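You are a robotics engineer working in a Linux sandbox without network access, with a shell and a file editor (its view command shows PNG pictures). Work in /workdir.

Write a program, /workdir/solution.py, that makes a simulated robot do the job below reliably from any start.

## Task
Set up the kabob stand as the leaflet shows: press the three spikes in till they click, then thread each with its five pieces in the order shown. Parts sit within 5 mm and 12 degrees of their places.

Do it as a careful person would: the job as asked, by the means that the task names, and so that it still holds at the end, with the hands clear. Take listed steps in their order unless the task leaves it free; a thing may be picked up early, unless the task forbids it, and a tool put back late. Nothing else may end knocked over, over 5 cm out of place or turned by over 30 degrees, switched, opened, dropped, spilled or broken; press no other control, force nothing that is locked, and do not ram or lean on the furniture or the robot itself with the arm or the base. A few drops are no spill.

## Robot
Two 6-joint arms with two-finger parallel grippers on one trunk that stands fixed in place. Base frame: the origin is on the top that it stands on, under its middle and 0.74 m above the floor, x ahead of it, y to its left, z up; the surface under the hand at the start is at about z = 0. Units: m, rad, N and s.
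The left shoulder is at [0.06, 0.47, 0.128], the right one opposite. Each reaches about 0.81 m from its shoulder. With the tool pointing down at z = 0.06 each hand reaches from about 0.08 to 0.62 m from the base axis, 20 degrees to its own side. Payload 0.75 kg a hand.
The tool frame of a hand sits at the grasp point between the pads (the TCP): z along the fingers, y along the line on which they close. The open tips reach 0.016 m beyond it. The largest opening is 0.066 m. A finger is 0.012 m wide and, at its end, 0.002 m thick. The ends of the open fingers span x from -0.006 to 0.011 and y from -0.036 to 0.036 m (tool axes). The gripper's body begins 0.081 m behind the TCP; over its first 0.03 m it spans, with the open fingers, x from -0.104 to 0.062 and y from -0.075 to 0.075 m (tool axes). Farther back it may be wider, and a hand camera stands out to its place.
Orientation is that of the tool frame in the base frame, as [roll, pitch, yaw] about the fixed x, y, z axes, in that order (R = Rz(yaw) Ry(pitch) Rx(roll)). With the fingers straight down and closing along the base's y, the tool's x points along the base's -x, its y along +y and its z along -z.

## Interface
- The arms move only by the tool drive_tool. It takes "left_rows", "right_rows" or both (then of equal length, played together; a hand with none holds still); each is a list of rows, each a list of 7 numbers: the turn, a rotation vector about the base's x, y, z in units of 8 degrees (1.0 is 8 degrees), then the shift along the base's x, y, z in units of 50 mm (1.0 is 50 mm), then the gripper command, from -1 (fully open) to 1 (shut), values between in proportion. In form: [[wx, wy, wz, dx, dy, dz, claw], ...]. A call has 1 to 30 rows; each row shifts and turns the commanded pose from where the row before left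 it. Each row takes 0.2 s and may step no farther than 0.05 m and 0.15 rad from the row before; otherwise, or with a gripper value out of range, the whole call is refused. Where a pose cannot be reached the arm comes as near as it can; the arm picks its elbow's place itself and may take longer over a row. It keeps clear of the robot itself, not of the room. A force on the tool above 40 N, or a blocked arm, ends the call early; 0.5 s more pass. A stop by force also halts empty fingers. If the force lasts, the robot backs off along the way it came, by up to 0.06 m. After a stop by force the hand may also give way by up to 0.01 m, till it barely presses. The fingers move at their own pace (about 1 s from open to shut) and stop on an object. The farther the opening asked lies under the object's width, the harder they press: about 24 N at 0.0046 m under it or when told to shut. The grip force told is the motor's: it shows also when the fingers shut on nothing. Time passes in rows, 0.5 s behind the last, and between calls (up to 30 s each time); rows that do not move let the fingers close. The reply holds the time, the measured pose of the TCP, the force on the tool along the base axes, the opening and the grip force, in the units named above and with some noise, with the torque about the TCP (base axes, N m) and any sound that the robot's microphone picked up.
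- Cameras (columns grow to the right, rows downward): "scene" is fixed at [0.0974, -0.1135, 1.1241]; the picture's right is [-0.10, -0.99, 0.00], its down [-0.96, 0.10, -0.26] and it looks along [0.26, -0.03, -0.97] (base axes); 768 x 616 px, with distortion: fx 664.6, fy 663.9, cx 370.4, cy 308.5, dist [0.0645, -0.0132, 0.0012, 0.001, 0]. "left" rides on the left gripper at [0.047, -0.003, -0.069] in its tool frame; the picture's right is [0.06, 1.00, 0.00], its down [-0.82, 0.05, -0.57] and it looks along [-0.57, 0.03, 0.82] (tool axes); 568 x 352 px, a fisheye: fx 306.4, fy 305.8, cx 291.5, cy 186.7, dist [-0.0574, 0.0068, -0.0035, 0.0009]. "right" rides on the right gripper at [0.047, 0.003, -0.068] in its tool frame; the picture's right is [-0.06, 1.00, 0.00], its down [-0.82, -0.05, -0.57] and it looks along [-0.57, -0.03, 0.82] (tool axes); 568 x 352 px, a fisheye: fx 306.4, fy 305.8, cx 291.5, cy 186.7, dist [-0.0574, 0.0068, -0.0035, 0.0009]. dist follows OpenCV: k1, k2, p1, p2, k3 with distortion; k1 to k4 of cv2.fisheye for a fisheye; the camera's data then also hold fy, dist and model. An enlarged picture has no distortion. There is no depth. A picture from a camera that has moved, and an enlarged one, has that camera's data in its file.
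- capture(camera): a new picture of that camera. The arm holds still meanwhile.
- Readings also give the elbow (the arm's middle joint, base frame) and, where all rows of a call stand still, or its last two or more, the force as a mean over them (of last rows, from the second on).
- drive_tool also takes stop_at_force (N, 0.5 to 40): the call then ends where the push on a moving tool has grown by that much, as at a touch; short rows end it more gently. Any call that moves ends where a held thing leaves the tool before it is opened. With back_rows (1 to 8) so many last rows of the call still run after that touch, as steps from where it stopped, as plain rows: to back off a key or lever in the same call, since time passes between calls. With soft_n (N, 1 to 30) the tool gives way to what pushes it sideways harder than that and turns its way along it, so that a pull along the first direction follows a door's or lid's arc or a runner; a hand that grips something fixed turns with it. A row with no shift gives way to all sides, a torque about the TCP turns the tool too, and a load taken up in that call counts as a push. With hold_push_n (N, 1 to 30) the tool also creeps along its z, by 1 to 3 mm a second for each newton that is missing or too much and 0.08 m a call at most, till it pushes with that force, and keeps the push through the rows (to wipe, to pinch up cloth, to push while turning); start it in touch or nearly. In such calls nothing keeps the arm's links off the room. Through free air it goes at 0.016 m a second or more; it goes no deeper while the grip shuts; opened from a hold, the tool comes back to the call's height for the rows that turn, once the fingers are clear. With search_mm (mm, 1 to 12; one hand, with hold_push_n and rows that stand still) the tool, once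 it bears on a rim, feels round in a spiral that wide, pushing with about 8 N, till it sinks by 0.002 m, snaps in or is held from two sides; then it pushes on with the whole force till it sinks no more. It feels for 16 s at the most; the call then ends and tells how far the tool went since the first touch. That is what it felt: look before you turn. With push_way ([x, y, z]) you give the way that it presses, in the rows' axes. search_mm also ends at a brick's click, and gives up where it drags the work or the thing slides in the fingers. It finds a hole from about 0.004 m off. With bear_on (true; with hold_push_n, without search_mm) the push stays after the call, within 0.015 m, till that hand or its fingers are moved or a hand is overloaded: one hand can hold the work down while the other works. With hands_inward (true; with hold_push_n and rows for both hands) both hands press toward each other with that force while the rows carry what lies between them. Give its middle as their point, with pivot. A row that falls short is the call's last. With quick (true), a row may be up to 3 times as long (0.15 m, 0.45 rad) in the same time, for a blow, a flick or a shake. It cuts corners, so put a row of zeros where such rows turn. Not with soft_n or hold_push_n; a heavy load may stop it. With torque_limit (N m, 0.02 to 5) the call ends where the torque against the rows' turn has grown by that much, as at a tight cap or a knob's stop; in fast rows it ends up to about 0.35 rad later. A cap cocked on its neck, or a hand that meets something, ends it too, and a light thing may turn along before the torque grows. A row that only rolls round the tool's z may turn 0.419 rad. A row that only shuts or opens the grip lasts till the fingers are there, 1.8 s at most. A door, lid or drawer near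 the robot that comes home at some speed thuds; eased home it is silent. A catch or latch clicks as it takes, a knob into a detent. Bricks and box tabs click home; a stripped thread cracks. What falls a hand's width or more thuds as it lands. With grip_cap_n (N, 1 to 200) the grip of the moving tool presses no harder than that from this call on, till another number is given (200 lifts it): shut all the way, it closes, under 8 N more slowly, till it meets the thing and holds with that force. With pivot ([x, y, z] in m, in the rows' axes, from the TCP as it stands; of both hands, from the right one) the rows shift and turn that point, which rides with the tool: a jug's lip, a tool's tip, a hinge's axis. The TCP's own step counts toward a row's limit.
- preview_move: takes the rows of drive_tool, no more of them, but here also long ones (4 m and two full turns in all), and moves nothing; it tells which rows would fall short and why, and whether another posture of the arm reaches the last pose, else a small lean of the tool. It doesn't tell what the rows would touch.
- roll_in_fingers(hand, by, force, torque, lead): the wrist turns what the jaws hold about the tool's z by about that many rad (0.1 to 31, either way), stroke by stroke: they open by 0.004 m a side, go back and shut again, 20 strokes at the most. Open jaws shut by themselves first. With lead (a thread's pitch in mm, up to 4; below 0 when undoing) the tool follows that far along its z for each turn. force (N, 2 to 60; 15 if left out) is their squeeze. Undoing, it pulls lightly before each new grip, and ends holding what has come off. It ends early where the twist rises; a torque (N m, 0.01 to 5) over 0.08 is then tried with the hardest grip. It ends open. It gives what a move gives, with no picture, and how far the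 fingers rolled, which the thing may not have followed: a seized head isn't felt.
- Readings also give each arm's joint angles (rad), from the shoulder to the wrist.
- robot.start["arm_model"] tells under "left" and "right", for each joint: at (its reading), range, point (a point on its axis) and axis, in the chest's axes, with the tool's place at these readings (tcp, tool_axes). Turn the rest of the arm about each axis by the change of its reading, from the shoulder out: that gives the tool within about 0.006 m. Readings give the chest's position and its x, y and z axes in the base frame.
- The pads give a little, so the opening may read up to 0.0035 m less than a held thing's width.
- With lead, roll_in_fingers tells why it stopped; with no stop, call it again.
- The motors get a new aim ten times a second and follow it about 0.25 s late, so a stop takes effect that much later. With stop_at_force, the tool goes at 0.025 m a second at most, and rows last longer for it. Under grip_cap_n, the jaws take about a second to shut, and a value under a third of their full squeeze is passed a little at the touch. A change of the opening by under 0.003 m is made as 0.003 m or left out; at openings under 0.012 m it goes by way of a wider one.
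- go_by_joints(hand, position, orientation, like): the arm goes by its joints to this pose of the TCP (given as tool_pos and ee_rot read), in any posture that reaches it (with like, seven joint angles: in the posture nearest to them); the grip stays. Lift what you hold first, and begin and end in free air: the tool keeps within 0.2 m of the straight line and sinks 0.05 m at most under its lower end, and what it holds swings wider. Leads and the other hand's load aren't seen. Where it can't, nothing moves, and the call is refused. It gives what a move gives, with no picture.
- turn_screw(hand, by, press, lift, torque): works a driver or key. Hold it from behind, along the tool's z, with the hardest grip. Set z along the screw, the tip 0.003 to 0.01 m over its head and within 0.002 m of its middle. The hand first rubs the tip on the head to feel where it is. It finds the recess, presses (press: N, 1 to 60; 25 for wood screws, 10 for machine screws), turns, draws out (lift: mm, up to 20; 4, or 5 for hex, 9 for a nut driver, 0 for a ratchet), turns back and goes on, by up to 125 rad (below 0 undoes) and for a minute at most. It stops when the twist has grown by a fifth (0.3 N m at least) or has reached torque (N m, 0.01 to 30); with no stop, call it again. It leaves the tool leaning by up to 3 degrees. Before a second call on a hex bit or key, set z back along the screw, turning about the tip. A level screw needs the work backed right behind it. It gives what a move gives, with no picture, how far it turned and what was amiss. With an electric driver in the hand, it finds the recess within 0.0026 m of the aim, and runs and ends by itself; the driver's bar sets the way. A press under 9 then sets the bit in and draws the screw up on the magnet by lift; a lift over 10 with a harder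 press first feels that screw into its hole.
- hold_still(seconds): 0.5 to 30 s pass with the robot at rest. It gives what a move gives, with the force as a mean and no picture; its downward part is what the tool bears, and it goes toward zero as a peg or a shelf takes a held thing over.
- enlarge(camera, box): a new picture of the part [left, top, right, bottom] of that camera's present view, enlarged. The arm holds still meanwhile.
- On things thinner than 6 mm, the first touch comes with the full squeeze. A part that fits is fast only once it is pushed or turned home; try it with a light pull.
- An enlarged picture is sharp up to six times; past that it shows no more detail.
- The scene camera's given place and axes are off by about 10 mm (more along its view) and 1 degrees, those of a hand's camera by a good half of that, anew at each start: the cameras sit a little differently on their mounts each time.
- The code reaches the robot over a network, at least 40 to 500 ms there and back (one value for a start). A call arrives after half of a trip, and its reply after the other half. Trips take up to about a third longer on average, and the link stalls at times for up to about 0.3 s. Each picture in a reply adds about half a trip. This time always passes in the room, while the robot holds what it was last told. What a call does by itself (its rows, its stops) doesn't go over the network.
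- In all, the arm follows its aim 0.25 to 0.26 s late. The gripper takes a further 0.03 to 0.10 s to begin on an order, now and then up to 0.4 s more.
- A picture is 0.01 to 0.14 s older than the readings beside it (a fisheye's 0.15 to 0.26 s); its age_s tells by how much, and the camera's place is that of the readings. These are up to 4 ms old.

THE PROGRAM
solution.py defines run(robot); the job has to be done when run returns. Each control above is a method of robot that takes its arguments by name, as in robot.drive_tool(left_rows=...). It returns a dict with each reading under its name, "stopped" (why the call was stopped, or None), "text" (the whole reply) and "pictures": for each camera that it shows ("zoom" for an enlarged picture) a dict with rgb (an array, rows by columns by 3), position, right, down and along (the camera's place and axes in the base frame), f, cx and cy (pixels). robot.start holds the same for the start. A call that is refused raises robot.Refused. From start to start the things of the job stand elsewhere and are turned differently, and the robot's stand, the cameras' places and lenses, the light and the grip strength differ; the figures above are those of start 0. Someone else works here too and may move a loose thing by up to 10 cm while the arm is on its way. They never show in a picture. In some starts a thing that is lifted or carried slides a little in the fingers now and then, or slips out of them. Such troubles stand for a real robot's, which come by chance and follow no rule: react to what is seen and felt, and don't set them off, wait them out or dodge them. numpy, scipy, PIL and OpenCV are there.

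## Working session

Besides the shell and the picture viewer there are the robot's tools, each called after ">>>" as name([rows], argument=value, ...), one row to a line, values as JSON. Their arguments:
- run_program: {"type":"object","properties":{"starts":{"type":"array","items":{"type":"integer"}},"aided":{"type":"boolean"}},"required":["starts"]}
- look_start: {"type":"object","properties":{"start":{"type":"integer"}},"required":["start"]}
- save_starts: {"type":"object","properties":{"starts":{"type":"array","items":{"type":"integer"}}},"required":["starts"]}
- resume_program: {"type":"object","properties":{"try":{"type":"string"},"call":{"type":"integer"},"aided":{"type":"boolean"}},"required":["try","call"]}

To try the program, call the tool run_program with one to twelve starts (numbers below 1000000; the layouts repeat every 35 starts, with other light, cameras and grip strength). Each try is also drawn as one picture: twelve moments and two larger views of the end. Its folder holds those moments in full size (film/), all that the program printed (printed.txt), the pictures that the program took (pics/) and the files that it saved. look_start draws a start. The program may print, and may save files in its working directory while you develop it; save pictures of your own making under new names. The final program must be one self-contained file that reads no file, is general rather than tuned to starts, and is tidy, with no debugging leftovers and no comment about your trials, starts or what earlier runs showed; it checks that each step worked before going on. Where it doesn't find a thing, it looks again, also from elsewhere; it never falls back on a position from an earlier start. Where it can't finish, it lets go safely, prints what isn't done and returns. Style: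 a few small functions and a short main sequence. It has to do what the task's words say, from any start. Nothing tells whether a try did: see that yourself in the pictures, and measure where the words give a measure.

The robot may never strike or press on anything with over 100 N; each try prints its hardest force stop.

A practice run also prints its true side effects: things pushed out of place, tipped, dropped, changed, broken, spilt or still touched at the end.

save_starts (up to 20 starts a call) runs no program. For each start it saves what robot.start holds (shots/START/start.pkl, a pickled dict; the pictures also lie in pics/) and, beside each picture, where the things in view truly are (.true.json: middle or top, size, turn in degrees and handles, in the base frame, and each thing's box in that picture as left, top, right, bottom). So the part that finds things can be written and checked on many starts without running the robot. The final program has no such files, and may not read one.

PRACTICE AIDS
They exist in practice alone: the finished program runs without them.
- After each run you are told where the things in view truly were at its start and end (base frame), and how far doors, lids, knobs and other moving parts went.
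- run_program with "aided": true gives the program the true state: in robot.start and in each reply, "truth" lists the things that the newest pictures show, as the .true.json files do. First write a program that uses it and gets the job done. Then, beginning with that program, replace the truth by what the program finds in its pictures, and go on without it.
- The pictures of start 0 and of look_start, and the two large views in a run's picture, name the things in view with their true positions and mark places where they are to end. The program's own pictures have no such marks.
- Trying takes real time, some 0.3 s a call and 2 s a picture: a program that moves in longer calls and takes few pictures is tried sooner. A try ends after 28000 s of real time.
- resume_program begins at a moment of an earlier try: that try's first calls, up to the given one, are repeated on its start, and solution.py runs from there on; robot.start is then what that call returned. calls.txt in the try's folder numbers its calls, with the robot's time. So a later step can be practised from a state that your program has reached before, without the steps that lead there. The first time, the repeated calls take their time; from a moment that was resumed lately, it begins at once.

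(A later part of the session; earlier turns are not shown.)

```bash
cd /workdir && cat src/60_steps.py
```

```text
# ---------------------------------------------------------------- looking closely

def righted(T, slack):
    """The same lie with the axis pointing up, and just upright if it is within the slack (rad) of that."""
    T = T @ pose(R=turn([np.pi * (T[2, 2] < 0), 0, 0]))
    return pose(T[:3, 3], turn(bearing(T[:3, 0]) * UP)) if T[2, 2] > np.cos(slack) else T


def refit_spike(arm, view, T):
    """The pose of a spike at the fingers. Once gripped, it slides along its shaft rather than swings or shifts."""
    if arm.opening:
        return find_spike(view, T, 0.01)
    swings = [hinge(arm.tool[:3, 3], angle * arm.tool[:3, 1]) for angle in (0, -0.15, 0.15)]
    found = [fit_spike([view], [swing @ T @ pose(slide * UP)], (0.002, 0.03), with_foot=True)
             for swing in swings for slide in np.arange(-0.051, 0.022, 0.003)]

    def merit(fitted):
        P, agreement = fitted
        return agreement - 1.2 * norm(turn_between(T, P)) - norm(at(inv(T), P[:3, 3]) * [30, 30, 3])

    return max(found, key=merit)


def refit(arm, view, kind, T):
    """The pose, near the expected one, of a thing at the fingers. Shade hides colours there, so edges alone count."""
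    if kind == "spike":
        return refit_spike(arm, view, T)
    H, shut, ball = inv(arm.tool) @ T, arm.opening == 0, kind in BALLS
    view = copy(view).unhide() if shut else copy(view)
    view.T, squash = inv(arm.tool) @ view.T, np.diag([1, SQUASH if shut and kind == "meatball" else 1, 1])

    def search(shifts, rolls, pitches, askew):
        spread = [0.004, 0.002 if shut else 0.004, 0.004] + ([0.01] * 3 if ball else [askew, 0.12, askew])
        return [fit(lambda P: piece_edges(view, kind, P, squash), nudged(H, np.array(x)), spread, (0.004, 0.002, 0.001))
                for x in product(shifts, [0], shifts, rolls, [0] if ball else pitches, [0])]

    def merit(found):
        return found[1] - 0.3 * norm(turn_between(H, found[0])) - 20 * norm((H - found[0])[:3, 3])

    found = search([0], [0], [0], 0.02)
    if found[0][1] < 0.9:
        found += search((0, -0.007, 0.007), [0], (0, -0.35, 0.35), 0.02)
    if max(found, key=merit)[1] < 0.8 and not ball:
        found += search((0, -0.007, 0.007), (0, -0.3, 0.3), (0, -0.35, 0.35), 0.15)
    P, agreement = max(found, key=merit)
    return arm.tool @ (follow_hole(view, kind, P, squash) if ball else P), agreement


def follow_hole(view, kind, H, squash):
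    """A ball's outline does not tell its lie: turn it, chiefly about the line between the pads, to its hole."""
    turns, between_pads = lattice((0.4, 1.6, 0), 0.04), np.eye(3)[1]
    vectors = turns[:, :2] @ [np.cross(between_pads, H[:3, 2]), between_pads]
    attitudes = np.array([turn(vector) @ H[:3, :3] for vector in vectors])
    darkness = hole_darkness(view, kind, H[:3, 3], attitudes, squash) - 0.2 * norm(turns, axis=1)
    return pose(H[:3, 3], attitudes[darkness.argmax()]) if darkness.max() > 0.25 else H


def inspect_piece(table, arm, piece):
    """Look at a piece from nearby, from several sides unless it plainly stands upright; gives it anew, with its lie."""
    turn_to(table.arms, arm).opening = OPEN
    kind, near, seen, views = piece.kind, piece.place, None, []
    for swing, back in ((0, 0.11), (0.4, 0.22), (-0.4, 0.22)):
        arm.face(near, swing, back)
        note_pieces(table, [arm.look(near, 0.14)], 0.2)
        piece = min(table.loose(kind), key=lambda p: norm(p.place - near) - 0.05 * p.score)
        if norm(piece.place - near) > 0.15:
            continue
        if norm(piece.place - near) > 0.03:
            near, views = piece.place, []
            arm.face(near, swing, back)
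        view = table.hide_others(arm.look(piece.place, 0.055))
        if view.shows(piece.cloud).mean() < 0.5:
            continue
        views = views[-1:] + [view]
        T, agreement = pose_of_piece(views, kind, piece.place)
        turned, darkness = turn_to_hole(view, kind, T) if kind in BALLS else (T, 1)
        dbg('  inspect', arm.name, kind, len(views), T[:3, 3].round(3), turned[:3, 2].round(2), round(agreement, 2), round(darkness, 2))
        if agreement > 0.6:
            seen, near, piece.axis_known = piece, T[:3, 3], darkness > 0.25
            piece.T = righted(turned if piece.axis_known else T, 0.25 if kind in BALLS else 0.12)
            sunk = min(piece.cloud[:, 2].min(), 0)
            piece.T[:3, 3] = view.on_level(view.pixels(near), near[2] - sunk)
            piece.score, piece.seen_by, piece.view = 4.0, arm, view
            if piece.axis_known and (piece.T[2, 2] > 0.999 and agreement > 0.75 or len(views) > 1):
                break
    if seen not in table.pieces:
        raise Trouble(f"a {kind} is not where it was seen")
    seen.score = 1.0
    seen.view.hide(seen.cloud)
    return seen


def inspect_spike(table, arm, spike):
    """Look at a spike from nearby, from several sides unless it plainly stands upright; true if it is there."""
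    turn_to(table.arms, arm).opening = OPEN
    views, agreements = [], []
    for swing in (0, 0.35, -0.35):
        arm.face(spike.place, swing, 0.22)
        views.append(arm.look(at(spike.T, np.outer([0, 0.1], UP)), 0.04))
        T, agreement = find_spike(views[-1], spike.T, 0.02)
        dbg('  inspect spike', arm.name, (T[:3, 3] - spike.place).round(4), T[:3, 2].round(3), round(agreement, 2))
        if agreement > 0.6 and T[2, 2] > 0.99:
            T = righted(T, 0.15)
            break
        agreements.append(agreement)
    else:
        T, agreement = fit_spike(views, [spike.T, T], (0.008, 0.1))[0], np.mean(agreements)
        dbg('  from three sides', T[:3, 3].round(3), T[:3, 2].round(3), round(agreement, 2))
    spike.score = agreement * (agreement > 0.6)
    if spike.score:
        spike.T, spike.seen_by = T, arm
    return spike.score > 0


def search_spike(table, spike):
    """Find a spike that has slipped from the hand: it may stand or lean in a hole, or lie on the table."""
    arm, last, views = turn_to(table.arms, table.nearest_arm(spike.place)), spike.T, []
    arm.opening = OPEN
    for swing in (0, 0.4, -0.4):
        arm.face(spike.place, swing, 0.16)
        views.append(table.hide_others(arm.look(spike.place, 0.2)))
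    leans = np.r_[[np.zeros(3)], circle(0.15, 0, 6), circle(0.33, 0, 12)]
    guesses = [pose(hole + 0.035 * norm(lean) * UP, turn(lean)) for hole in table.free_holes(spike) for lean in leans]
    guesses += [T for view in views for T in lying_spikes(view)]
    found = [fit_spike(views, [T], (0.008, 0.1)) for T in guesses]
    found.sort(key=lambda f: norm((f[0] - last)[:2, 3]) - f[1])
    for _ in range(4):
        spike.T = found[0][0]
        dbg('  guess', spike.place.round(3), spike.T[:3, 2].round(2), round(found[0][1], 2))
        if inspect_spike(table, arm, spike):
            return
        found = [f for f in found if norm(f[0][:3, 3] - spike.place) > 0.02]
    spike.T = last
    raise Trouble("a spike is lost")


def holds(arm, kind):
    """Whether the fingers are shut as far apart as that kind of thing is wide."""
    sizes = 2 * (BODY[kind].max(0) if kind in BODY else np.array([SHAFT_R]))
    return arm.opening == 0 and 0.5 * sizes.min() < arm.width < sizes.max() + 0.0015


def see_in_hand(arm, kind, also=()):
    """Measure where a thing sits in the hand; gives the picture, which also takes in some other points."""
    points = np.outer([-0.04, 0.1], UP) if kind == "spike" else CLOUD[kind][:60:3]
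    view = arm.look([*at(arm.tool @ arm.held, points), *also], 0.022)
    T, agreement = refit(arm, view, kind, arm.tool @ arm.held)
    dbg('  in hand', ((inv(arm.tool) @ T - arm.held)[:3, 3] * 1000).round(1), np.degrees(turn_between(arm.held, inv(arm.tool) @ T)).round(1), round(agreement, 2), arm.width)
    if not holds(arm, kind) or agreement < 0.4 and kind != "spike":
        raise Trouble(f"the {kind} has left its place in the hand")
    if agreement > (0.45 if kind == "spike" else 0.4):
        arm.held = inv(arm.tool) @ T
    view.hide(at(T, CLOUD[kind]))
    return view


def is_seated(table, arm, index, kind):
    """Whether the edges of a piece of this kind are seen on top of a spike's stack."""
    seat = table.seat(index, len(table.stacks[index]) - 1)
    for swing in (0, 0.3, -0.3):
        arm.face(seat[:3, 3], swing, 0.2)
        view = arm.look(seat[:3, 3], 0.04)
        fits = [fit(lambda T: piece_edges(view, kind, T), moved(seat, shift), [0.004] * 3 + [0.1] * 3,
                    (0.004, 0.002, 0.001)) for shift in np.r_[np.eye(3), -np.eye(3)] * 0.003]
        T, agreement = max(fits, key=agreement_of)
        dbg('  seated', ((T - seat)[:3, 3] * 1000).round(1), np.degrees(turn_between(seat, T)).round(1), round(agreement, 2))
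        if agreement > 0.68 and norm((T - seat)[:3, 3]) < 0.01:
            return True
    return False


# ---------------------------------------------------------------- handling

GRIP = {"spike": 200.0, "meatball": 3.5, "zucchini": 6.0, "onion": 6.0, "tomato": 5.0, "paneer": 5.0}
PRESS_LIMIT = 34.0


def come_over(arm, kind, T, height):
    """Come from above to a height over a pose; a spike's length is passed on the way."""
    arm.travel(moved(T, UP * (SPIKE_LENGTH + 0.01 if kind == "spike" else 0.06)), 0.005)
    if not arm.lower(moved(T, UP * height), 0.04):
        raise Trouble(f"the {arm.name} hand's way down is blocked")


def lift(arm, top):
    """Draw the hand straight up to a height, gently at first; friction would make it start off toward the shoulder."""
    T, step, outward = arm.tool, 0.015, 0.0035 * level(arm.polar(arm.tool)[0])
    for _ in range(12):
        if arm.tool[2, 3] > top - 0.015:
            return
        arm.drive([moved(T, outward + UP * (min(arm.tool[2, 3] + step, top) - T[2, 3]))], 0.02)
        step, outward = min(2 * step, 0.05), 0


def close_on(arm, kind):
    """Shut the fingers. One that rubs on something stops short of a piece; the hand then eases upward."""
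    arm.grip(0, GRIP[kind])
    top = arm.tool[2, 3] + 0.006
    for _ in range(8 * (kind in BODY)):
        if arm.width > 2 * BODY[kind].max() and arm.tool[2, 3] < top:
            dbg('  ease', arm.width, arm.force)
            arm.drive([moved(arm.tool, 0.005 * UP)], rest=4)
    if not holds(arm, kind):
        raise Trouble(f"the fingers did not close on the {kind}")


def reach_down(table, arm, kind, G):
    """Lower the open fingers round a thing. A touch at the very end is the surface on which that lies."""
    arm.settle(moved(G, UP * (arm.tool - G)[2, 3]), 0.0015)
    arm.lower(G, 0.013)
    if arm.touch is not None and arm.touch < G[2, 3] + 0.005:
        G = moved(G, UP * (arm.touch + 0.003 - G[2, 3]))
        dbg('  floor', arm.touch)
        arm.lower(G, 0.008)
    if arm.tool[2, 3] > G[2, 3] + 0.004:
        if arm.touch is not None:
            tips = FINGER_TIP + np.outer([-1, 1], [0, arm.opening / 2 + 0.002, 0])
            table.fixtures = np.r_[table.fixtures, at(arm.tool, tips)]
        raise Trouble(f"the fingers do not get down beside the {kind}")


def take(table, thing, plan):
    """Grip a thing, lift it and see how it sits in the hand."""
    arm, kind = plan.arm, thing.kind
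    arm.opening = opening_for(kind)
    come_over(arm, kind, plan.tool, 0.025 if kind == "spike" else 0.04)
    T, agreement = refit(arm, arm.look(thing.cloud[::5], 0.02), kind, thing.T)
    shift = T[:3, 3] - thing.place
    dbg('  pregrasp', (shift * 1000).round(1), round(agreement, 2))
    if agreement < 0.5 or norm(shift) > 0.015:
        raise Trouble(f"the {kind} has moved")
    G, thing.T = moved(plan.tool, shift), moved(plan.frame if plan.direct else thing.T, shift)
    reach_down(table, arm, kind, G)
    close_on(arm, kind)
    dbg('  grip', ((arm.tool - G)[:3, 3] * 1000).round(1), arm.width, arm.reply[arm.name + '_grip_force'])
    arm.held = inv(arm.tool) @ thing.T
    arm.held[1, 3] = 0
    lift(arm, G[2, 3] + 0.065)
    see_in_hand(arm, kind)


def let_go(arm, kind):
    """Open the hand and draw it clear."""
    arm.grip(opening_for(kind))
    lift(arm, TRAVEL_Z - 0.02)


def plug_in(arm, T):
    """Lower the held spike into a hole, feeling for the hole if the foot lands on its rim."""
    arm.settle(moved(T, 0.034 * UP), 0.001)
    if not arm.lower(moved(T, 0.004 * UP), 0.005) and (arm.tool - T)[2, 3] > 0.012:
        arm.drive([], rest=5, hold_push_n=8, search_mm=7, push_way=[0, 0, -1])
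        dbg('  searched', ((arm.tool - T)[:3, 3] * 1000).round(1), arm.reply['stopped'])
        arm.unload()
    return (arm.tool - T)[2, 3] < 0.012 and norm((arm.tool - T)[:2, 3]) < 0.01


def set_down(arm, kind, T):
    come_over(arm, kind, T, 0.035)
    if kind == "spike" and (T @ arm.held)[2, 2] > 0.7:
        plug_in(arm, T)
    else:
        arm.lower(T, 0.012)
    let_go(arm, kind)


def measure_seat(table, plan, spike, index):
    """Look at a socket with the empty hand, in the posture in which that is to bring the spike; gives the seat."""
    arm, seat, socket = plan.arm, table.seat(index, -1), socket_row(table.pan)[index]
    put = plan_put(table, arm, spike, headings("spike", seat), inv(plan.frame) @ plan.tool)
    if norm((spike.place - socket)[:2]) < 0.012:
        return moved(seat, (spike.place - socket) * [1, 1, 0])
    if not put:
        raise Trouble("there is no room at a socket")
    arm.opening = opening_for("spike")
    come_over(arm, "spike", put[1], 0.008)
    found, agreement = fit_socket(arm.look(socket, 0.04), socket + lattice((0.02, 0.02, 0), 0.005))
    dbg('  socket', ((found - socket) * 1000).round(1), round(agreement, 2))
    lift(arm, TRAVEL_Z - 0.02)
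    if agreement < 0.65:
        arm.failed.append(put[1])
        raise Trouble("a socket is not where it was seen")
    table.pan[:2] += 0.5 * (found - socket)[:2]
    return moved(seat, 0.75 * (found - socket))


def press_home(arm):
    """Press the held spike down, giving way sideways, then take the push back; true if it clicked."""
    start, sent = arm.tool, np.zeros(6)
    for _ in range(40):
        step = np.r_[arm.force * [2e-4, 2e-4, 0] - 0.004 * UP, turn_between(arm.tool, start)]
        if arm.drive([nudged(arm.tool, step)], 0.005, rest=1):
            arm.unload()
            return arm.clicked
        sent += step
        if arm.clicked or arm.force[2] > PRESS_LIMIT:
            break
    dbg('  pressed', arm.clicked, arm.force, arm.tool[:3, 3].round(4))
    arm.drive([nudged(arm.tool, np.r_[(arm.tool - start)[:3, 3], turn_between(start, arm.tool)] - sent)], 0.01, rest=1)
    return arm.clicked


def stand_spike(table, arm, spike, seat, for_good):
    """Stand the held spike in a socket and, if it is to stay, press it home; a further go comes from another side."""
    for _ in range(5):
        put = plan_put(table, arm, spike, headings("spike", seat), inv(arm.held))
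        if not put:
            break
        come_over(arm, "spike", put[1], 0.06)
        see_in_hand(arm, "spike")
        if follow_pan([arm.enlarge([74, 0, 494, 250])], table.pan) is not table.pan:
            raise Trouble("the pan has moved")
        arm.clicked = False
        if plug_in(arm, put[2] @ inv(arm.held)) and (not for_good or press_home(arm)):
            return let_go(arm, "spike")
        arm.failed.append(put[1])
        lift(arm, put[1][2, 3] + 0.08)
        see_in_hand(arm, "spike")
    raise Trouble("the spike does not get into its socket")


def aim_at_tip(arm, kind, over, spike):
    """Measure the held piece and, from two places, the spike's tip; gives the tip's offset and the agreement."""
    heading, lean, _ = angles_of(over @ inv(arm.held))
    over = moved(over, -0.09 * max(lean - 0.5, 0) * level(heading))  # keeps the tip in a leaning hand's picture
    arm.travel(max((over @ inv(arm.held) @ pose([0, aside, 0]) for aside in (-0.035, 0.035)), key=arm.leeway), 0.006)
    views = []
    for _ in range(2):
        views.append(see_in_hand(arm, kind, [at(spike, (SPIKE_LENGTH - 0.045) * UP)]))
        arm.settle(over @ inv(arm.held), 0.002)
    return fit_tip(views, spike)


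def enters(arm, kind, over):
    """Lower the held piece over the tip; true if it got there without being pushed about in the fingers."""
    before = arm.held
    arm.settle(over, 0.0008)
    lowered = arm.lower(moved(over, -0.024 * UP), 0.013) and arm.lower(moved(over, -0.055 * UP), 0.008)
    see_in_hand(arm, kind)
    return lowered and norm((arm.held - before)[:3, 3]) < 0.004 and norm(turn_between(before, arm.held)) < 0.45


def thread(table, arm, piece, index):
    """Bring the held piece down over a spike and let it go there."""
    kind, spike = piece.kind, table.seat(index, -1)
    seats = headings(kind, table.seat(index, len(table.stacks[index]) - 1))
    for _ in range(3):
        put = plan_put(table, arm, piece, seats, inv(arm.held))
        if not put:
            break
        bottom = put[1] @ arm.held
        over = pose(at(spike, (SPIKE_LENGTH + half_height(kind) + 0.033) * UP), bottom[:3, :3])
        shift, agreement = aim_at_tip(arm, kind, over, spike)
        dbg('  tip', (shift * 1000).round(1), round(agreement, 2))
        over, bottom = moved(over, shift) @ inv(arm.held), moved(bottom, shift) @ inv(arm.held)
        dbg('  thread', arm.name, np.degrees(angles_of(over)).round(), 'drop', round((bottom @ arm.held - put[2])[2, 3] - shift[2], 3))
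        if agreement > 0.75 and enters(arm, kind, over):
            others, opening = table.obstacles(piece) + shift, opening_for(kind)
            rest = next(z for z in np.arange(0, 0.2, 0.005)
                        if z > 0.06 or room(arm, moved(bottom, z * UP), opening, others) > 0.002)
            arm.lower(moved(bottom, rest * UP), 0.025)
            table.pan[:2] += 0.3 * shift[:2]
            return let_go(arm, kind)
        arm.failed.append(put[1])
        lift(arm, over[2, 3])
        if agreement > 0.75:  # the tip may have rolled the piece over in the fingers
            break
    raise Trouble(f"the {kind} does not go onto its spike")
```

```bash
cd /workdir && cat src/00_head.txt src/10_geometry.py src/25_spike.py src/30_arm.py
```

```text
"""Sets up the kabob stand: presses three spikes into the drip pan, then threads five pieces onto each.

The hand cameras find everything, and both arms are first calibrated on the pan's sockets. Each grip is checked in the
hand, each spike by its click and each threaded piece by a look. After a mishap the whole table is looked over again.
Poses are 4 x 4 matrices in the base frame unless said otherwise. The main sequence is at the end of the file.
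"""
from collections import namedtuple
from copy import copy
from itertools import islice, product

import cv2
import numpy as np
from numpy.linalg import inv, norm
from scipy.optimize import least_squares
from scipy.spatial.transform import Rotation

UP = np.array([0.0, 0.0, 1.0])
# sizes (m) of the stand's parts, the hand, the leaflet and the arm
SOCKET_Z, SOCKET_R, SOCKET_GAP = 0.026, 0.0109, 0.08
PAN_SIZE, SEATED_Z = (0.26, 0.13, 0.022), 0.029
COLLAR_R, SHAFT_R, SPIKE_LENGTH, FOOT_R, FOOT_LENGTH = 0.013, 0.003, 0.148, 0.004, 0.0225
RACK_GAP, RACK_Z = 0.07, 0.036
OPEN, FINGER_END, HAND_LENGTH = 0.066, 0.016, 0.2
LEAFLET_SIZE, LEAFLET_LEAN = (0.43, 0.31), 0.49
LINK, REACH, TRAVEL_X, TRAVEL_Z = 0.303, 0.595, 0.55, 0.245


class Trouble(Exception):
    """A step did not work."""


# ---------------------------------------------------------------- geometry

def unit(v):
    return v / np.maximum(norm(v, axis=-1, keepdims=True), 1e-9)


def wrap(angle, period=2 * np.pi):
    return (angle + period / 2) % period - period / 2


def bearing(v):
    return np.arctan2(v[1], v[0])


def level(angle):
    return np.array([np.cos(angle), np.sin(angle), 0.0])


def pose(p=(0, 0, 0), R=np.eye(3)):
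    T = np.eye(4)
    T[:3, :3], T[:3, 3] = R, p
    return T


def turn(vector):
    return cv2.Rodrigues(np.array(vector, float))[0]


def turn_between(A, B):
    """Rotation vector that takes the axes of pose A to those of pose B."""
    return Rotation.from_matrix(B[:3, :3] @ A[:3, :3].T).as_rotvec()


def hinge(point, vector):
    return pose(point - turn(vector) @ point, turn(vector))


def at(T, points):
    return np.asarray(points) @ T[:3, :3].T + T[:3, 3]


def nudged(T, x):
    return pose(T[:3, 3] + x[:3], turn(x[3:]) @ T[:3, :3])


def moved(T, shift):
    return pose(shift) @ T


def attitude(heading, tilt, roll=0.0):
    """Tool axes with the fingers leaning from straight down toward the heading."""
    return Rotation.from_euler("ZYX", [heading, -tilt, roll]).as_matrix() @ np.diag([-1.0, 1, -1])


def angles_of(T):
    return Rotation.from_matrix(T[:3, :3] @ np.diag([-1.0, 1, -1])).as_euler("ZYX") * [1, -1, 1]


def circle(radius, z=0.0, count=48):
    a = np.arange(count) * 2 * np.pi / count
    return np.c_[radius * np.cos(a), radius * np.sin(a), np.full(count, z)]


def lattice(size, step):
    """Points that fill a box round the origin."""
    return np.array(list(product(*(np.linspace(-s / 2, s / 2, int(np.ceil(s / step)) + 1) for s in size))))




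# ---------------------------------------------------------------- seeing spikes

def round_edges(view, T, profile, count):
    """Points on the two flanks of a turned part with this (z, radius) profile, and their normals."""
    side = unit(np.cross(UP, at(inv(T), view.T[:3, 3])))
    z = np.linspace(profile[0][0], profile[-1][0], count)
    radius = np.interp(z, *np.transpose(profile))
    points, normals = [], []
    for way in (side, -side):
        flank = np.outer(z, UP) + np.outer(radius, way)
        q = view.pixels(at(T, flank))
        normal = unit(np.gradient(q, axis=0)) @ [[0, -1], [1, 0]]
        points.append(flank)
        normals.append(normal * np.sign((normal * (view.pixels(at(T, flank + 0.001 * way)) - q)).sum()))
    return np.concatenate(points), np.concatenate(normals)


def tip_edges(view, T, start=SPIKE_LENGTH - 0.045):
    """A spike's frame lies on top of its collar."""
    shaft = [(start, SHAFT_R), (SPIKE_LENGTH - 0.012, SHAFT_R)]
    point = [(SPIKE_LENGTH - 0.009, 0.75 * SHAFT_R), (SPIKE_LENGTH - 0.002, 0.2 * SHAFT_R)]
    return [(view, view.hue, 0.12, *round_edges(view, T, *part)) for part in ((shaft, 30), (point, 6))]


def spike_edges(view, T, with_foot):
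    collars = circle(COLLAR_R), np.r_[circle(COLLAR_R), circle(COLLAR_R, -0.003)]
    parts = [outline(view, T, collar, 40) for collar in collars]
    if with_foot:
        points, normals = outline(view, T, np.r_[circle(FOOT_R, -0.003), circle(FOOT_R, -FOOT_LENGTH)], 40)
        parts.append((points[points[:, 2] < -0.009], normals[points[:, 2] < -0.009]))
    return [(view, view.hue, 0.12, *part) for part in parts] + tip_edges(view, T, 0.008)


def fit_spike(views, starts, spread=(0.005, 0.04), with_foot=False):
    """The best pose of a spike from these starts, and its agreement with the pictures."""
    return max((fit(lambda T: sum((spike_edges(view, T, with_foot) for view in views), []), start, np.repeat(spread, 3),
                    (0.7 * spread[0], 0.002, 0.001)) for start in starts), key=agreement_of)


def find_spike(view, T, search):
    """The pose of a spike that lies within some distance of T, and the agreement."""
    shifts = lattice((2 * search, 2 * search, 0), 0.005)
    return fit_spike([view], [moved(T, view.T[:3, :3] @ shift) for shift in shifts])


def bars(view):
    """The middle and direction of the clearest long, narrow things that lie on the table."""
    found = []
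    for angle in np.arange(0, np.pi, 0.04):
        points = view.target + at(pose(0.015 * UP, turn(angle * UP)), grid(np.zeros(3), 0.24, 0.0015))
        image = cv2.blur(sample(view.hue, view.pixels(points)), (1, 7))
        edge = np.minimum(norm(np.roll(image, 1, 1) - np.roll(image, -1, 1), axis=2), 0.3) * view.shows(points)
        flanks = [np.roll(edge, k, 1) for k in (-2, 2, -6, 6)]
        score = cv2.blur(np.minimum(*flanks[:2]) - np.maximum(*flanks[2:]), (1, 85))
        found.append((score.max(), points.reshape(-1, 3)[score.argmax()], angle))
    peaks = [bar for k, bar in enumerate(found) if bar[0] >= max(found[k - 1][0], found[(k + 1) % len(found)][0])]
    return [bar[1:] for bar in sorted(peaks, key=lambda bar: -bar[0])[:5]]


def lying_spikes(view):
    """Poses in which a spike may lie in a picture, at several depths."""
    for middle, angle in bars(view):
        ways = [pose(middle, turn(level(angle + np.pi / 2) * way * np.pi / 2)) for way in (1, -1)]
        T, _ = fit_spike([view], [way @ pose(-along * UP) for way in ways for along in np.arange(0.04, 0.12, 0.005)])
        yield from (moved(T, depth * unit(T[:3, 3] - view.T[:3, 3])) for depth in np.arange(-0.021, 0.015, 0.007))


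def fit_tip(views, T):
    """How far a standing spike's tip lies from where it was expected, and the agreement."""
    fits = [fit(lambda T: sum((tip_edges(view, T) for view in views), []), moved(T, shift),
                [0.005, 0.005, 0.003] + [0.002] * 3, (0.003, 0.002, 0.001))
            for shift in lattice((0.02, 0.02, 0), 0.004)]
    found, agreement = max(fits, key=lambda f: f[1] - 15 * norm((f[0] - T)[:2, 3]))
    return at(found, SPIKE_LENGTH * UP) - at(T, SPIKE_LENGTH * UP), agreement




# ---------------------------------------------------------------- the arms

FINGER = np.array([[0.007, -0.001, 0.017], [-0.007, -0.001, 0.017], [0.007, 0.003, 0.017], [-0.017, -0.001, -0.05],
                   [0.02, -0.001, -0.05], [0.02, 0.04, -0.05], [0.02, 0.06, -0.07], [-0.02, -0.001, -0.08]])


class Arm:
    """One arm, moved and read in true poses: its readings are mended by a fitted error model."""

    def __init__(self, robot, name):
        self.robot, self.name, self.opening, self.clicked = robot, name, OPEN, False
        self.model = robot.start["arm_model"][name]
        self.chest = np.array(robot.start["chest position"])
        self.shoulder = self.chest + self.model["point"][1]
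        self.errors = np.zeros(12)  # six joint offsets, then the camera's shift and turn on its mount
        self.offset = np.zeros(3)  # makes both arms agree on where the pan is
        self.touch = None  # the height at which the last way down met something
        self.failed = []  # tool poses at which a step went wrong
        self.held = None  # the pose, in the tool's axes, of what was gripped last
        self.take(robot.start)
        self.lens = robot.start["pictures"][name]
        self.mount = inv(self.told) @ camera_pose(self.lens)
        self.woods = [wood_colour(self.lens["rgb"])]

    def take(self, reply):
        self.reply = reply
        self.clicked |= any(sound in reply["text"].partition("heard")[2] for sound in ("snap", "click"))
        self.width, self.force = reply[self.name + "_width"], np.array(reply[self.name + "_wrist_force"])
        self.force = np.array(reply.get(self.name + "_mean force", self.force))
        self.told = pose(reply[self.name + "_tool_pos"],
                         Rotation.from_euler("xyz", reply[self.name + "_ee_rot"]).as_matrix())
        self.joints, T = [], np.eye(4)
        for j in (0, 1, 3, 4, 5, 6):
            point, axis = self.chest + self.model["point"][j], np.array(self.model["axis"][j])
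            self.joints.append((at(T, point), T[:3, :3] @ axis))
            T = T @ hinge(point, axis * (reply[self.name + "_joint angles"][j] - self.model["at"][j]))

    def bend(self, joints):
        T = pose(self.offset)
        for (point, axis), error in zip(joints, self.errors):
            T = T @ hinge(point, axis * error)
        return T

    def true_camera(self, joints, told):
        return self.bend(joints) @ told @ pose(self.errors[6:9], turn(self.errors[9:]))

    @property
    def tool(self):
        return self.bend(self.joints) @ self.told

    def enlarge(self, box):
        self.take(self.robot.hold_still(seconds=0.5))  # a picture is older than the readings beside it
        picture = self.robot.enlarge(camera=self.name, box=[float(b) for b in box])["pictures"]["zoom"]
        if box[2] - box[0] > 200 and self.told[2, 3] > 0.22 and self.width > 0.05:
            self.woods.append(wood_colour(picture["rgb"]))
        view = View(picture, np.median(self.woods[-5:], 0))
        view.joints = self.joints
        view.T = self.true_camera(self.joints, view.told)
        for side in (1, -1):
            view.hide(at(self.tool, (FINGER + [0, self.width / 2, 0]) * [1, side, 1]))
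        return view

    def look(self, points, margin):
        """An enlarged picture of these points and a margin (m) round them."""
        X = at(inv(self.true_camera(self.joints, self.told @ self.mount)), np.reshape(points, (-1, 3)))
        off_axis = np.arctan2(norm(X[:, :2], axis=1), X[:, 2])[:, None]
        q = unit(X[:, :2]) * off_axis * self.lens["f"] + [self.lens["cx"], self.lens["cy"]]
        size, pad = np.array(self.lens["rgb"].shape[1::-1]), margin / norm(X, axis=1)[:, None] * self.lens["f"]
        return self.enlarge(np.r_[np.clip((q - pad).min(0), 0, size - 40), np.clip((q + pad).max(0), 40, size)])

    def drive(self, path, pace=0.04, rest=0, **options):
        """Step through these poses, at most `pace` a row. Gives the reason if the robot stopped early."""
        bend, claw = self.bend(self.joints)[:3, :3], float(np.clip(1 - 2 * self.opening / OPEN, -1, 1))
        rows, last = [], self.tool
        for T in path:
            shift, spin, last = T[:3, 3] - last[:3, 3], turn_between(last, T) @ bend, T
            n = int(max(norm(shift) / pace, norm(spin) / min(0.14, 5 * pace))) + 1
            rows += [[*map(float, np.r_[spin / np.radians(8), shift / 0.05] / n), claw]] * n
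        rows += [[0.0] * 6 + [claw]] * rest
        for k in range(0, len(rows), 30):
            self.take(self.robot.drive_tool(**{self.name + "_rows": rows[k:k + 30]}, **options))
            if self.reply["stopped"]:
                return self.reply["stopped"]
        return None

    def unload(self):
        """Give way until the tool presses no harder than the joints' friction tells."""
        for _ in range(4):
            if self.force[2] > 4 or norm(self.force) > 9:
                self.drive([moved(self.tool, self.force * [0.0004, 0.0004, 0.0008])], 0.015, rest=2)

    def settle(self, T, within=0.001, tries=6):
        """Close in on a pose, sideways above all; friction holds the arm back, so it takes some goes."""
        for _ in range(tries):
            miss = norm((T - self.tool)[:3, 3] * [1, 1, min(0.15 + 100 * within, 1)])
            if miss < within and norm(turn_between(self.tool, T)) < 0.012 + 3 * within or self.drive([T], 0.02):
                return

    def lower(self, T, step):
        """Come straight down to a pose in corrected steps. False where something holds the hand up."""
        lost, self.touch = 0.0, None
        while lost < 0.06:
            height = self.tool[2, 3]
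            left = height - T[2, 3]
            if left < 0.001 + 0.06 * min(step, 0.025):
                return True
            down = min(step, left, max(0.7 * left, 0.4 * step))
            stopped = self.drive([moved(T, UP * (left - down))], 0.015)
            short = down - (height - self.tool[2, 3])
            lost += short
            if stopped or self.force[2] > (6 if short > 0.5 * down else 10):
                self.touch = self.tool[2, 3]
                break
        self.unload()
        return False

    def grip(self, opening, cap=None):
        self.opening = opening
        self.drive([], rest=3 if cap else 1, **({"grip_cap_n": cap} if cap else {}))

    def release(self):
        """Open the hand; anything that it still holds is first lowered until it is borne."""
        if self.opening == 0 and self.width > 0.003:
            self.lower(moved(self.tool, (0.03 - self.tool[2, 3]) * UP), 0.025)
        self.grip(OPEN)

    def forearm(self, T):
        """Where elbow and wrist are with the tool at a pose."""
        wrist = at(T, [0, 0, -HAND_LENGTH]) - self.shoulder
        rise = np.arctan2(wrist[2], norm(wrist[:2])) + np.arccos(min(norm(wrist) / (2 * LINK), 1))
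        return self.shoulder + [LINK * (level(bearing(wrist)) * np.cos(rise) + UP * np.sin(rise)), wrist]

    def leeway(self, T):
        """How far (m, roughly) a pose lies within what reach, wrist joints and the room behind the elbow allow."""
        elbow, wrist = self.forearm(T) - self.shoulder
        way, along = level(bearing(wrist)), unit(wrist - elbow)
        sticks_out = (0.98 * elbow @ way - 0.2 * elbow[2]) * way[1] * np.sign(self.shoulder[1])
        x, y, z = along @ T[:3, :3]
        bend, roll = np.arccos(np.clip(z, -1, 1)), abs(np.arctan2(y, -x))
        return min(REACH - norm(wrist), 0.1 - sticks_out, 0.2 * (2.1 - bend), 0.1 * bend ** 2,
                   0.2 * max(2.7 - roll, 0.3 - bend), wrist @ level(bearing(T[:3, 3] - self.shoulder)) - 0.1)

    def polar(self, T):
        d = T[:3, 3] - self.shoulder
        heading, tilt, roll = angles_of(T)
        return np.array([bearing(d), norm(d[:2]), T[2, 3], wrap(heading - bearing(d)), tilt, roll])

    def from_polar(self, x):
        """The pose for polar values, shifted radially and if need be leant until the arm can take it."""
        for ease in np.arange(0, 1.1, 0.1):
            R = attitude(x[0] + x[3] * (1 - ease), x[4] + (0.4 - x[4]) * ease, x[5] * (1 - ease))
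            for k in range(60 + int(200 * ease)):
                T = pose(self.shoulder * [1, 1, 0] + (x[1] + 0.002 * k * (-1) ** k) * level(x[0]) + x[2] * UP, R)
                if self.leeway(T) > 0:
                    return T
        raise Trouble(f"the {self.name} arm cannot take a pose")

    @property
    def safe_z(self):
        return TRAVEL_Z + 0.025 * (self.opening == 0)

    def above(self, T):
        """The pose over T from which the hand may swing anywhere."""
        x = self.polar(T)
        x[1:3] = min(x[1], (TRAVEL_X - self.shoulder[0]) / max(np.cos(x[0]), 0.1)), max(x[2], self.safe_z)
        return self.from_polar(x)

    def swing(self, A, B):
        """Poses on an arc round the shoulder, from A to B."""
        a, b = self.polar(A), self.polar(B)
        n = int(np.max(abs(b - a) / [0.06, 0.035, 0.035, 0.07, 0.1, 0.1])) + 1
        return [self.from_polar(a + (b - a) * k / n) for k in range(1, n + 1)]

    def go(self, T, within=0.02):
        path = self.swing(self.tool, T)
        if self.drive(path, rest=1):
            raise Trouble(f"the {self.name} arm was stopped on its way: {self.reply['stopped']}")
        self.settle(path[-1], within, tries=4)
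        if norm((path[-1] - self.tool)[:3, 3]) > 0.05 or norm(turn_between(self.tool, path[-1])) > 0.2:
            raise Trouble(f"the {self.name} arm does not get where it is sent")

    def rise(self):
        if self.tool[2, 3] < self.safe_z - 0.015:
            self.go(self.above(self.tool), 0.012)

    def travel(self, T, within=0.02):
        self.rise()
        if T[2, 3] < self.safe_z - 0.015:
            self.go(self.above(T), 0.008)
        self.go(T, within)

    def park(self):
        rest = pose([0.25, 0.95 * self.shoulder[1], 0.28], attitude(0, 0))
        if self.opening == 0:
            self.release()
        if norm((self.tool - rest)[:3, 3]) > 0.025:
            self.travel(rest)

    def face(self, target, swing=0.0, back=0.11, z=TRAVEL_Z, spin=0.0):
        """Go to a place from which the target lies in the free part of the camera's picture."""
        d = target - self.shoulder
        wish = np.array([min(norm(d[:2]), 0.62) - back, 0.5 * swing])
        places = product(np.arange(0.15, 0.53, 0.01), np.arange(-0.4, 0.41, 0.05))
        for radius, aside in sorted(places, key=lambda p: norm([p[0], 0.5 * p[1]] - wish)):
            place = self.shoulder * [1, 1, 0] + radius * level(bearing(d) + aside) + z * UP
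            ahead = unit(target - place)
            side = unit(np.cross(level(bearing(d)), ahead))
            T = pose(place, np.c_[np.cross(side, ahead), side, ahead] @ turn(spin * UP) @ turn([0, 0.2, 0]))
            if self.leeway(T) > 0 and place[0] < TRAVEL_X and norm(place[:2]) > 0.17:
                return self.travel(T)
        raise Trouble(f"the {self.name} arm found no place to look from")


def turn_to(arms, arm):
    """Clear the way for one arm."""
    for other in arms:
        if other is not arm:
            other.park()
    return arm
```

```bash
cd /workdir && cat src/55_plan.py src/70_job.py src/90_main.py
```

```text
# ---------------------------------------------------------------- choosing poses that touch nothing

# one half of the hand as boxes in tool axes (x, y, z from; x, y, z to); a finger's y counts from its pad
FINGER_BOXES = np.array([[-0.007, 0, 0, 0.007, 0.008, 0.016], [-0.011, 0, -0.02, 0.011, 0.017, 0],
                         [-0.018, 0, -0.05, 0.018, 0.032, -0.02], [-0.022, 0, -0.081, 0.022, 0.045, -0.05]])
BODY_BOXES = np.array([[-0.04, 0, -0.16, 0.022, 0.075, -0.081], [-0.104, 0, -0.16, -0.02, 0.022, -0.104],
                       [0.02, 0, -0.11, 0.062, 0.015, -0.062], [-0.035, 0, -0.24, 0.035, 0.04, -0.16]])
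BODY_CORNERS = np.array([corner for box in BODY_BOXES for corner in product(box[::3], (-box[4], box[4]), box[2::3])])
FINGER_TIP = np.array([0.006, 0, FINGER_END])
Plan = namedtuple("Plan", "cost arm tool frame direct")
MARGIN, LOW_CLUTTER, SIDE_WALL, LAST_RESORT = 0.003, 0.022, 0.615, 8
FOOT_ROOM = 0.189  # the robot keeps a hand's body about this far from its own arm's foot


def opening_for(kind):
    return 0.024 if kind == "spike" else 2 * BODY[kind][:, 0].max() + 0.013


def hold_of(kind, lean, height=0.006):
    """The tool's pose in the frame of a thing that it holds; the finger tips stay above a piece's underside."""
    R = attitude(0, lean)
    if kind == "spike":
        return pose([0.003, 0, height] - R @ FINGER_TIP, R)
    T = pose(R @ [0, 0, -0.006], R)
    return moved(T, UP * max(0.003 - half_height(kind) - at(T, FINGER_TIP * [np.sign(lean), 1, 1])[2], 0))


def room(arm, T, opening, points):
    """The least gap, up to 15 mm, between the hand and forearm at a pose and anything else."""
    boxes = np.r_[FINGER_BOXES + np.tile([0, opening / 2, 0], 2), BODY_BOXES]
    X = at(inv(T), points)
    X[:, 1] = abs(X[:, 1])
    X = X[(X[:, 1] < 0.095) & (abs(X[:, 0] + 0.02) < 0.1) & (X[:, 2] < 0.035)][:, None]
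    hand = norm(np.maximum(np.maximum(boxes[:, :3] - X, X - boxes[:, 3:]), 0), axis=2).min(initial=0.015)
    elbow, wrist = arm.forearm(T)
    tall = points[points[:, 2] > 0.1] - wrist
    along = np.clip(tall @ (elbow - wrist) / LINK ** 2, 0, 0.7)
    forearm = norm(tall - np.outer(along, elbow - wrist), axis=1).min(initial=1) - 0.04
    corners = at(T, BODY_CORNERS)
    wall = max(SIDE_WALL, abs(T[1, 3]) + 0.12) - abs(corners[:, 1]).max()
    return min(hand, forearm, wall, corners[:, 2].min() - 0.004)


def ranked(arm, options, opening, points, top):
    """Of (cost, pose, ...) options, the best first, those to which the hand can come straight down from a height."""
    rated = []
    for cost, T, *rest in options:
        summit = moved(T, UP * max(top - T[2, 3], 0.06))
        leeway = min(arm.leeway(T), arm.leeway(summit)) + (0.006 if arm.opening == 0 else 0)
        gap = room(arm, T, opening, points) if leeway > 0 else 0
        if gap > MARGIN:
            cost += 0.004 / gap + 0.004 / (leeway + 0.004) + 0.2 * arm.polar(T)[3] ** 2
            cost += 0.004 / max(at(T, BODY_CORNERS)[:, 2].min() - LOW_CLUTTER, 0.004 / LAST_RESORT)
            cost += 400 * max(FOOT_ROOM - norm((at(T, [0, 0, -0.08]) - arm.shoulder)[:2]), 0)
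            cost += 2 * sum(norm((T - F)[:3, 3]) < 0.02 and norm(turn_between(T, F)) < 0.3 for F in arm.failed)
            rated.append((cost, T, summit, *rest))
    for cost, T, summit, *rest in sorted(rated, key=lambda r: r[0]):
        way = [moved(T, UP * z) for z in np.arange(0.015, summit[2, 3] - T[2, 3], 0.02)]
        if all(room(arm, P, opening, points) > MARGIN for P in way + arm.swing(summit, arm.above(summit))):
            yield cost, T, *rest


def best(arm, options, opening, points, top=0.0):
    return next(ranked(arm, options, opening, points, top), None)


def headings(kind, frame):
    """A thing's frame turned about its axis in all ways that look the same."""
    count = 4 if kind == "paneer" else 36
    return [frame @ pose(R=turn(UP * 2 * np.pi * k / count)) for k in range(count)]


def unevenness(view, G, opening, z):
    """How much the colour varies where the fingers come down: a rim or an edge may be there."""
    patch = lattice((0.024, 0.024, 0), 0.004) + [0, opening / 2 + 0.008, 0.008]
    spots = np.array([at(G, patch * [1, side, 1]) * [1, 1, 0] + z * UP for side in (1, -1)])
    hues, seen = sample(view.hue, view.pixels(spots)), view.shows(spots)
    return sum(norm(hue[ok][:, :2].std(0)) if ok.sum() > 9 else 0.1 for hue, ok in zip(hues, seen))


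def grasps(thing, frame, hold):
    """Options (cost, tool pose, the frame turned to suit) for taking a thing from above."""
    opening, floor = opening_for(thing.kind), thing.cloud[:, 2].min()
    tips = lattice((0.012, opening + 0.004, 0), 1) + FINGER_END * UP
    for way in (frame, frame @ pose(R=turn([np.pi, 0, 0])))[:1 if thing.kind == "spike" else 2]:
        for P in headings(thing.kind, way):
            G = P @ hold
            if G[2, 2] < -0.5 and abs(G[2, 1]) < 0.35:
                cost = 3 * abs(G[2, 1]) + (8 * unevenness(thing.view, G, opening, floor + 0.004) if thing.view else 0)
                yield cost, moved(G, UP * max(floor + 0.003 - at(G, tips)[:, 2].min(), 0)), P


def plan_take(table, arm, thing, frame, hold):
    top = thing.place[2] + SPIKE_LENGTH + 0.03 if thing.kind == "spike" else 0
    return best(arm, grasps(thing, frame, hold), opening_for(thing.kind), table.obstacles(thing), top)


def plan_put(table, arm, thing, seats, hold):
    """The best (cost, tool pose, seat) at which to let a thing go; a piece may slide the last bit."""
    drops = (0,) if thing.kind == "spike" else (0.002, 0.01, 0.018, 0.028, 0.04)
    options = [(40 * drop, moved(P @ hold, drop * UP), P) for P in seats for drop in drops]
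    top = SEATED_Z + SPIKE_LENGTH + (0.03 if thing.kind == "spike" else 0.055)
    return best(arm, options, opening_for(thing.kind), table.obstacles(thing), top)


def plan_puts(table, thing, seat):
    """All (cost, arm, hold) with which a thing could be brought home to its seat."""
    spike, found = thing.kind == "spike", []
    for arm, lean in product(table.arms, (0.72, 0.8, 0.9, 1.0) if spike else (0.35, 0.44, 0.52, 0.6, 0.7, 0.82, 0.96)):
        put = plan_put(table, arm, thing, headings(thing.kind, seat), hold_of(thing.kind, lean, 0.002))
        for height in ((0.007, 0.02) if spike else (0,)) if put else ():
            cost = put[0] + 20 * height + abs(lean - (0.8 if spike else 0.48))
            found.append((cost, arm, hold_of(thing.kind, lean, height)))
    return sorted(found, key=lambda f: f[0])


def plan_direct(table, thing, puts):
    """The best plan for taking a thing so that it can go straight to its seat."""
    plans = []
    for cost, arm, hold in puts:
        take = plan_take(table, arm, thing, thing.T, hold) if all(cost + 0.5 < plan.cost for plan in plans) else None
        if take:
            plans.append(Plan(cost + take[0], arm, *take[1:], True))
    return min(plans, key=lambda plan: plan.cost, default=None)


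def resting_frame(piece):
    """The frame whose z stays up when a piece is set down elsewhere."""
    if piece.T[2, 2] < 0.7 and piece.kind in BALLS:
        return pose(piece.place)
    ways = [piece.T @ pose(R=turn(level(a * np.pi / 2) * np.pi / 2)) for a in range(4 * (piece.kind == "paneer"))]
    return max(ways + [piece.T], key=lambda T: T[2, 2])


def plan_set_down(table, piece, plan, puts):
    """A tool pose that sets a piece, taken by this plan, on the worktop such that one of the puts can follow."""
    arm, points, options, H = plan.arm, table.obstacles(piece), [], inv(plan.tool) @ piece.T
    for spot in table.spots:
        gap = norm((points - spot)[:, :2], axis=1).min()
        for angle in np.arange(-1.2, 1.3, 0.4) + bearing(spot - arm.shoulder) if gap > 0.04 else ():
            T = pose(spot, turn(angle * UP)) @ inv(plan.frame) @ plan.tool
            T = moved(T, -UP * at(T @ H, CLOUD[piece.kind])[:, 2].min())
            options.append((0.05 / gap + 3 * abs(spot[1] - table.pan[1]), T))
    for _, T in islice(ranked(arm, options, opening_for(piece.kind), points, 0), 40):
        onward = piece.axis_known and plan_direct(table, Thing(piece.kind, T @ H), puts)
        if not piece.axis_known or onward and onward.cost < LAST_RESORT:
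            return T
    return None


def plan_relay(table, piece, puts):
    """The best plan for taking a piece to a better place on the worktop."""
    takes = [(arm, lean, plan_take(table, arm, piece, resting_frame(piece), hold_of(piece.kind, lean)))
             for arm in table.arms for lean in (0.2, 0.35, 0.52, 0.7, 0.8, 0.9, 0.0, -0.25, -0.5)]
    plans = sorted([Plan(take[0] + 0.5 * abs(lean - 0.25), arm, *take[1:], False) for arm, lean, take in takes if take],
                   key=lambda plan: plan.cost)
    return next((plan for plan in plans if plan_set_down(table, piece, plan, puts) is not None), None)


def plan_piece(table, piece, puts):
    direct = plan_direct(table, piece, puts) if piece.axis_known else None
    if direct and direct.cost < LAST_RESORT:
        return direct
    relay = plan_relay(table, piece, puts)
    return relay if relay and (not direct or relay.cost + 3 < direct.cost) else direct


def plan_spike(table, index):
    """(plan, spike, socket): straight to the socket if an arm reaches both, else to a free one on the way."""
    sockets = socket_row(table.pan)
    standing = [[spike for spike in table.spikes if norm((spike.place - socket)[:2]) < 0.02] for socket in sockets]
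    for goal in sorted(range(3), key=lambda k: abs(k - index)):
        if goal == index or not table.stacks[goal] and not standing[goal]:
            puts = plan_puts(table, table.spikes[0], table.seat(goal, -1))
            plans = [(plan_direct(table, spike, puts), spike, goal) for spike in standing[goal] or table.spikes]
            if any(plan for plan, _, _ in plans):
                return min((p for p in plans if p[0]), key=lambda p: p[0].cost - 5 * (p[1] in sum(standing, [])))
    raise Trouble("no arm can bring a spike to the pan")


# ---------------------------------------------------------------- the job

def give_back(thing, plan):
    """After a mishap: return what the hand still holds to where it was taken, or note where it fell, and draw clear."""
    arm = plan.arm
    arm.failed.append(plan.tool)
    if holds(arm, thing.kind):
        lift(arm, TRAVEL_Z)
        return set_down(arm, thing.kind, moved(plan.tool, thing.place - at(plan.tool, arm.held[:3, 3])))
    if arm.opening == 0:
        thing.T = moved(thing.T, (arm.tool - thing.T)[:3, 3] * [1, 1, 0])
    let_go(arm, thing.kind)


def add_spike(table, index):
    """Bring a spike to a socket, if need be by way of another one, and press it home."""
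    for _ in range(10):
        for lost in (spike for spike in table.spikes if not spike.score):
            search_spike(table, lost)
        plan, spike, goal = plan_spike(table, index)
        if spike.seen_by is not plan.arm:
            inspect_spike(table, plan.arm, spike)
            continue
        arm, spike.seen_by = turn_to(table.arms, plan.arm), None
        dbg('SPIKE', index, goal, arm.name, np.degrees(angles_of(plan.tool)).round())
        seat = measure_seat(table, plan, spike, goal)
        try:
            take(table, spike, plan)
            stand_spike(table, arm, spike, seat, goal == index)
        except Exception:
            spike.score = 0
            give_back(spike, plan)
            raise
        spike.T = seat
        if goal == index:
            table.spikes.remove(spike)
            return table.stacks[index].append("spike")
    raise Trouble("no spike gets to its socket")


def choose_piece(table, index, kind, puts):
    """A closely seen piece for a spike, and the plan to take it. Pieces go to the spikes in their order across."""
    rank = sum(kind not in stack for stack in table.stacks[:index])
    places = sorted((p.place for p in table.loose(kind)), key=lambda place: place[1])
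    for k in sorted(range(len(places)), key=lambda k: abs(k - rank)):
        piece = min(table.loose(kind), key=lambda p: norm(p.place - places[k]))
        for _ in range(4):
            plan = plan_piece(table, piece, puts)
            arm = plan.arm if plan else piece.seen_by or table.nearest_arm(piece.place)
            if piece.seen_by is arm:
                break
            piece = inspect_piece(table, arm, piece)
        if plan and piece.seen_by is plan.arm:
            return piece, plan
    raise Trouble(f"no {kind} is seen that can be taken")


def add_piece(table, index):
    """Thread the next piece onto a spike; one that lies badly for that is first set down elsewhere."""
    layer = len(table.stacks[index]) - 1
    kind = LAYERS[index][layer]
    puts = plan_puts(table, Thing(kind, pose()), table.seat(index, layer))
    for _ in range(5):
        piece, plan = choose_piece(table, index, kind, puts)
        arm, at_spike = turn_to(table.arms, plan.arm), False
        dbg('PIECE', layer, index, kind, arm.name, np.degrees(angles_of(plan.tool)).round(), 'direct' if plan.direct else 'relay', arm.reply['t'])
        spot = None if plan.direct else plan_set_down(table, piece, plan, puts)
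        try:
            take(table, piece, plan)
            at_spike = plan.direct
            if plan.direct:
                thread(table, arm, piece, index)
            else:
                set_down(arm, kind, spot)
                piece.T = spot @ arm.held
        except Exception as trouble:
            print(trouble)
            give_back(piece, plan)
        piece.seen_by = piece.view = None
        if at_spike:
            break
    if not at_spike or not is_seated(table, arm, index, kind):
        raise Trouble(f"the {kind} is not on its spike")
    table.pieces.remove(piece)
    table.stacks[index].append(kind)


def persist(table, step, index):
    """Do a step; after each failure look over the whole table again, from other places."""
    for shift in 2 * SURVEY_SHIFTS:
        try:
            return step(table, index)
        except Exception as trouble:
            print(f"{trouble}; looking again")
            views, table.pieces = look_round(table.arms, shift), []
            table.pan = follow_pan(views, table.pan)
            dbg('  pan', table.pan)
            note_pieces(table, views)
    step(table, index)


def find_pan(arms, shift):
    """Find the pan and calibrate both arms on its sockets."""
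    row, _ = max((find_row([view], np.array([0.4, 0, SOCKET_Z]), 0.45, socket_score, SOCKET_GAP, 0.006)
                  for view in look_round(arms, shift)), key=agreement_of)
    near, far = sorted(arms, key=lambda arm: abs(arm.shoulder[1] - row[1, 1]))
    first = calibrate(turn_to(arms, near), row_pose(row), [0.025, 0.025, 0.05])
    second = calibrate(turn_to(arms, far), first, [0.001, 0.001, 0.003])
    near.offset[:2], far.offset[:2] = (second - first)[:2] / 2, (first - second)[:2] / 2
    return (first + second) / 2


def explore(arms):
    """Learn where everything is."""
    for shift in SURVEY_SHIFTS:
        try:
            table = Table(arms, find_pan(arms, shift))
            views = look_round(arms, shift)
            note_fixtures(table, views)
            note_pieces(table, views)
            table.spots = bare_spots(views)
            if not inspect_spike(table, table.nearest_arm(table.rack[1]), table.spikes[1]):
                raise Trouble("no spike stands where the rack was seen")
            return table
        except Exception as trouble:
            print(f"{trouble}; looking again")
            for arm in arms:
                arm.errors, arm.offset = np.zeros(12), np.zeros(3)
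    raise Trouble("the pan and the spikes were not found")


def build(table):
    """First the three spikes, beginning farthest from the rack; then the pieces, layer by layer."""
    rack = np.mean([spike.place for spike in table.spikes], 0)
    for index in np.argsort(-norm(socket_row(table.pan) - rack, axis=1)):
        persist(table, add_spike, index)
    for _, index in product(OUTER, range(3)):
        persist(table, add_piece, index)


def run(robot):
    arms, table = (Arm(robot, "left"), Arm(robot, "right")), None
    try:
        table = explore(arms)
        build(table)
        print("done: three spikes clicked in, five pieces seen seated on each")
    except Exception as trouble:
        print(f"stopped: {trouble}")
        for name, layers, stack in zip(("right", "middle", "left"), LAYERS, table.stacks if table else [[]] * 3):
            print(f"not done at the {name} socket:", ", ".join(("spike", *layers)[len(stack):]) or "nothing")
    for arm in arms:
        try:
            arm.park()
        except Exception as trouble:
            print(f"the {arm.name} arm is not parked: {trouble}")
```

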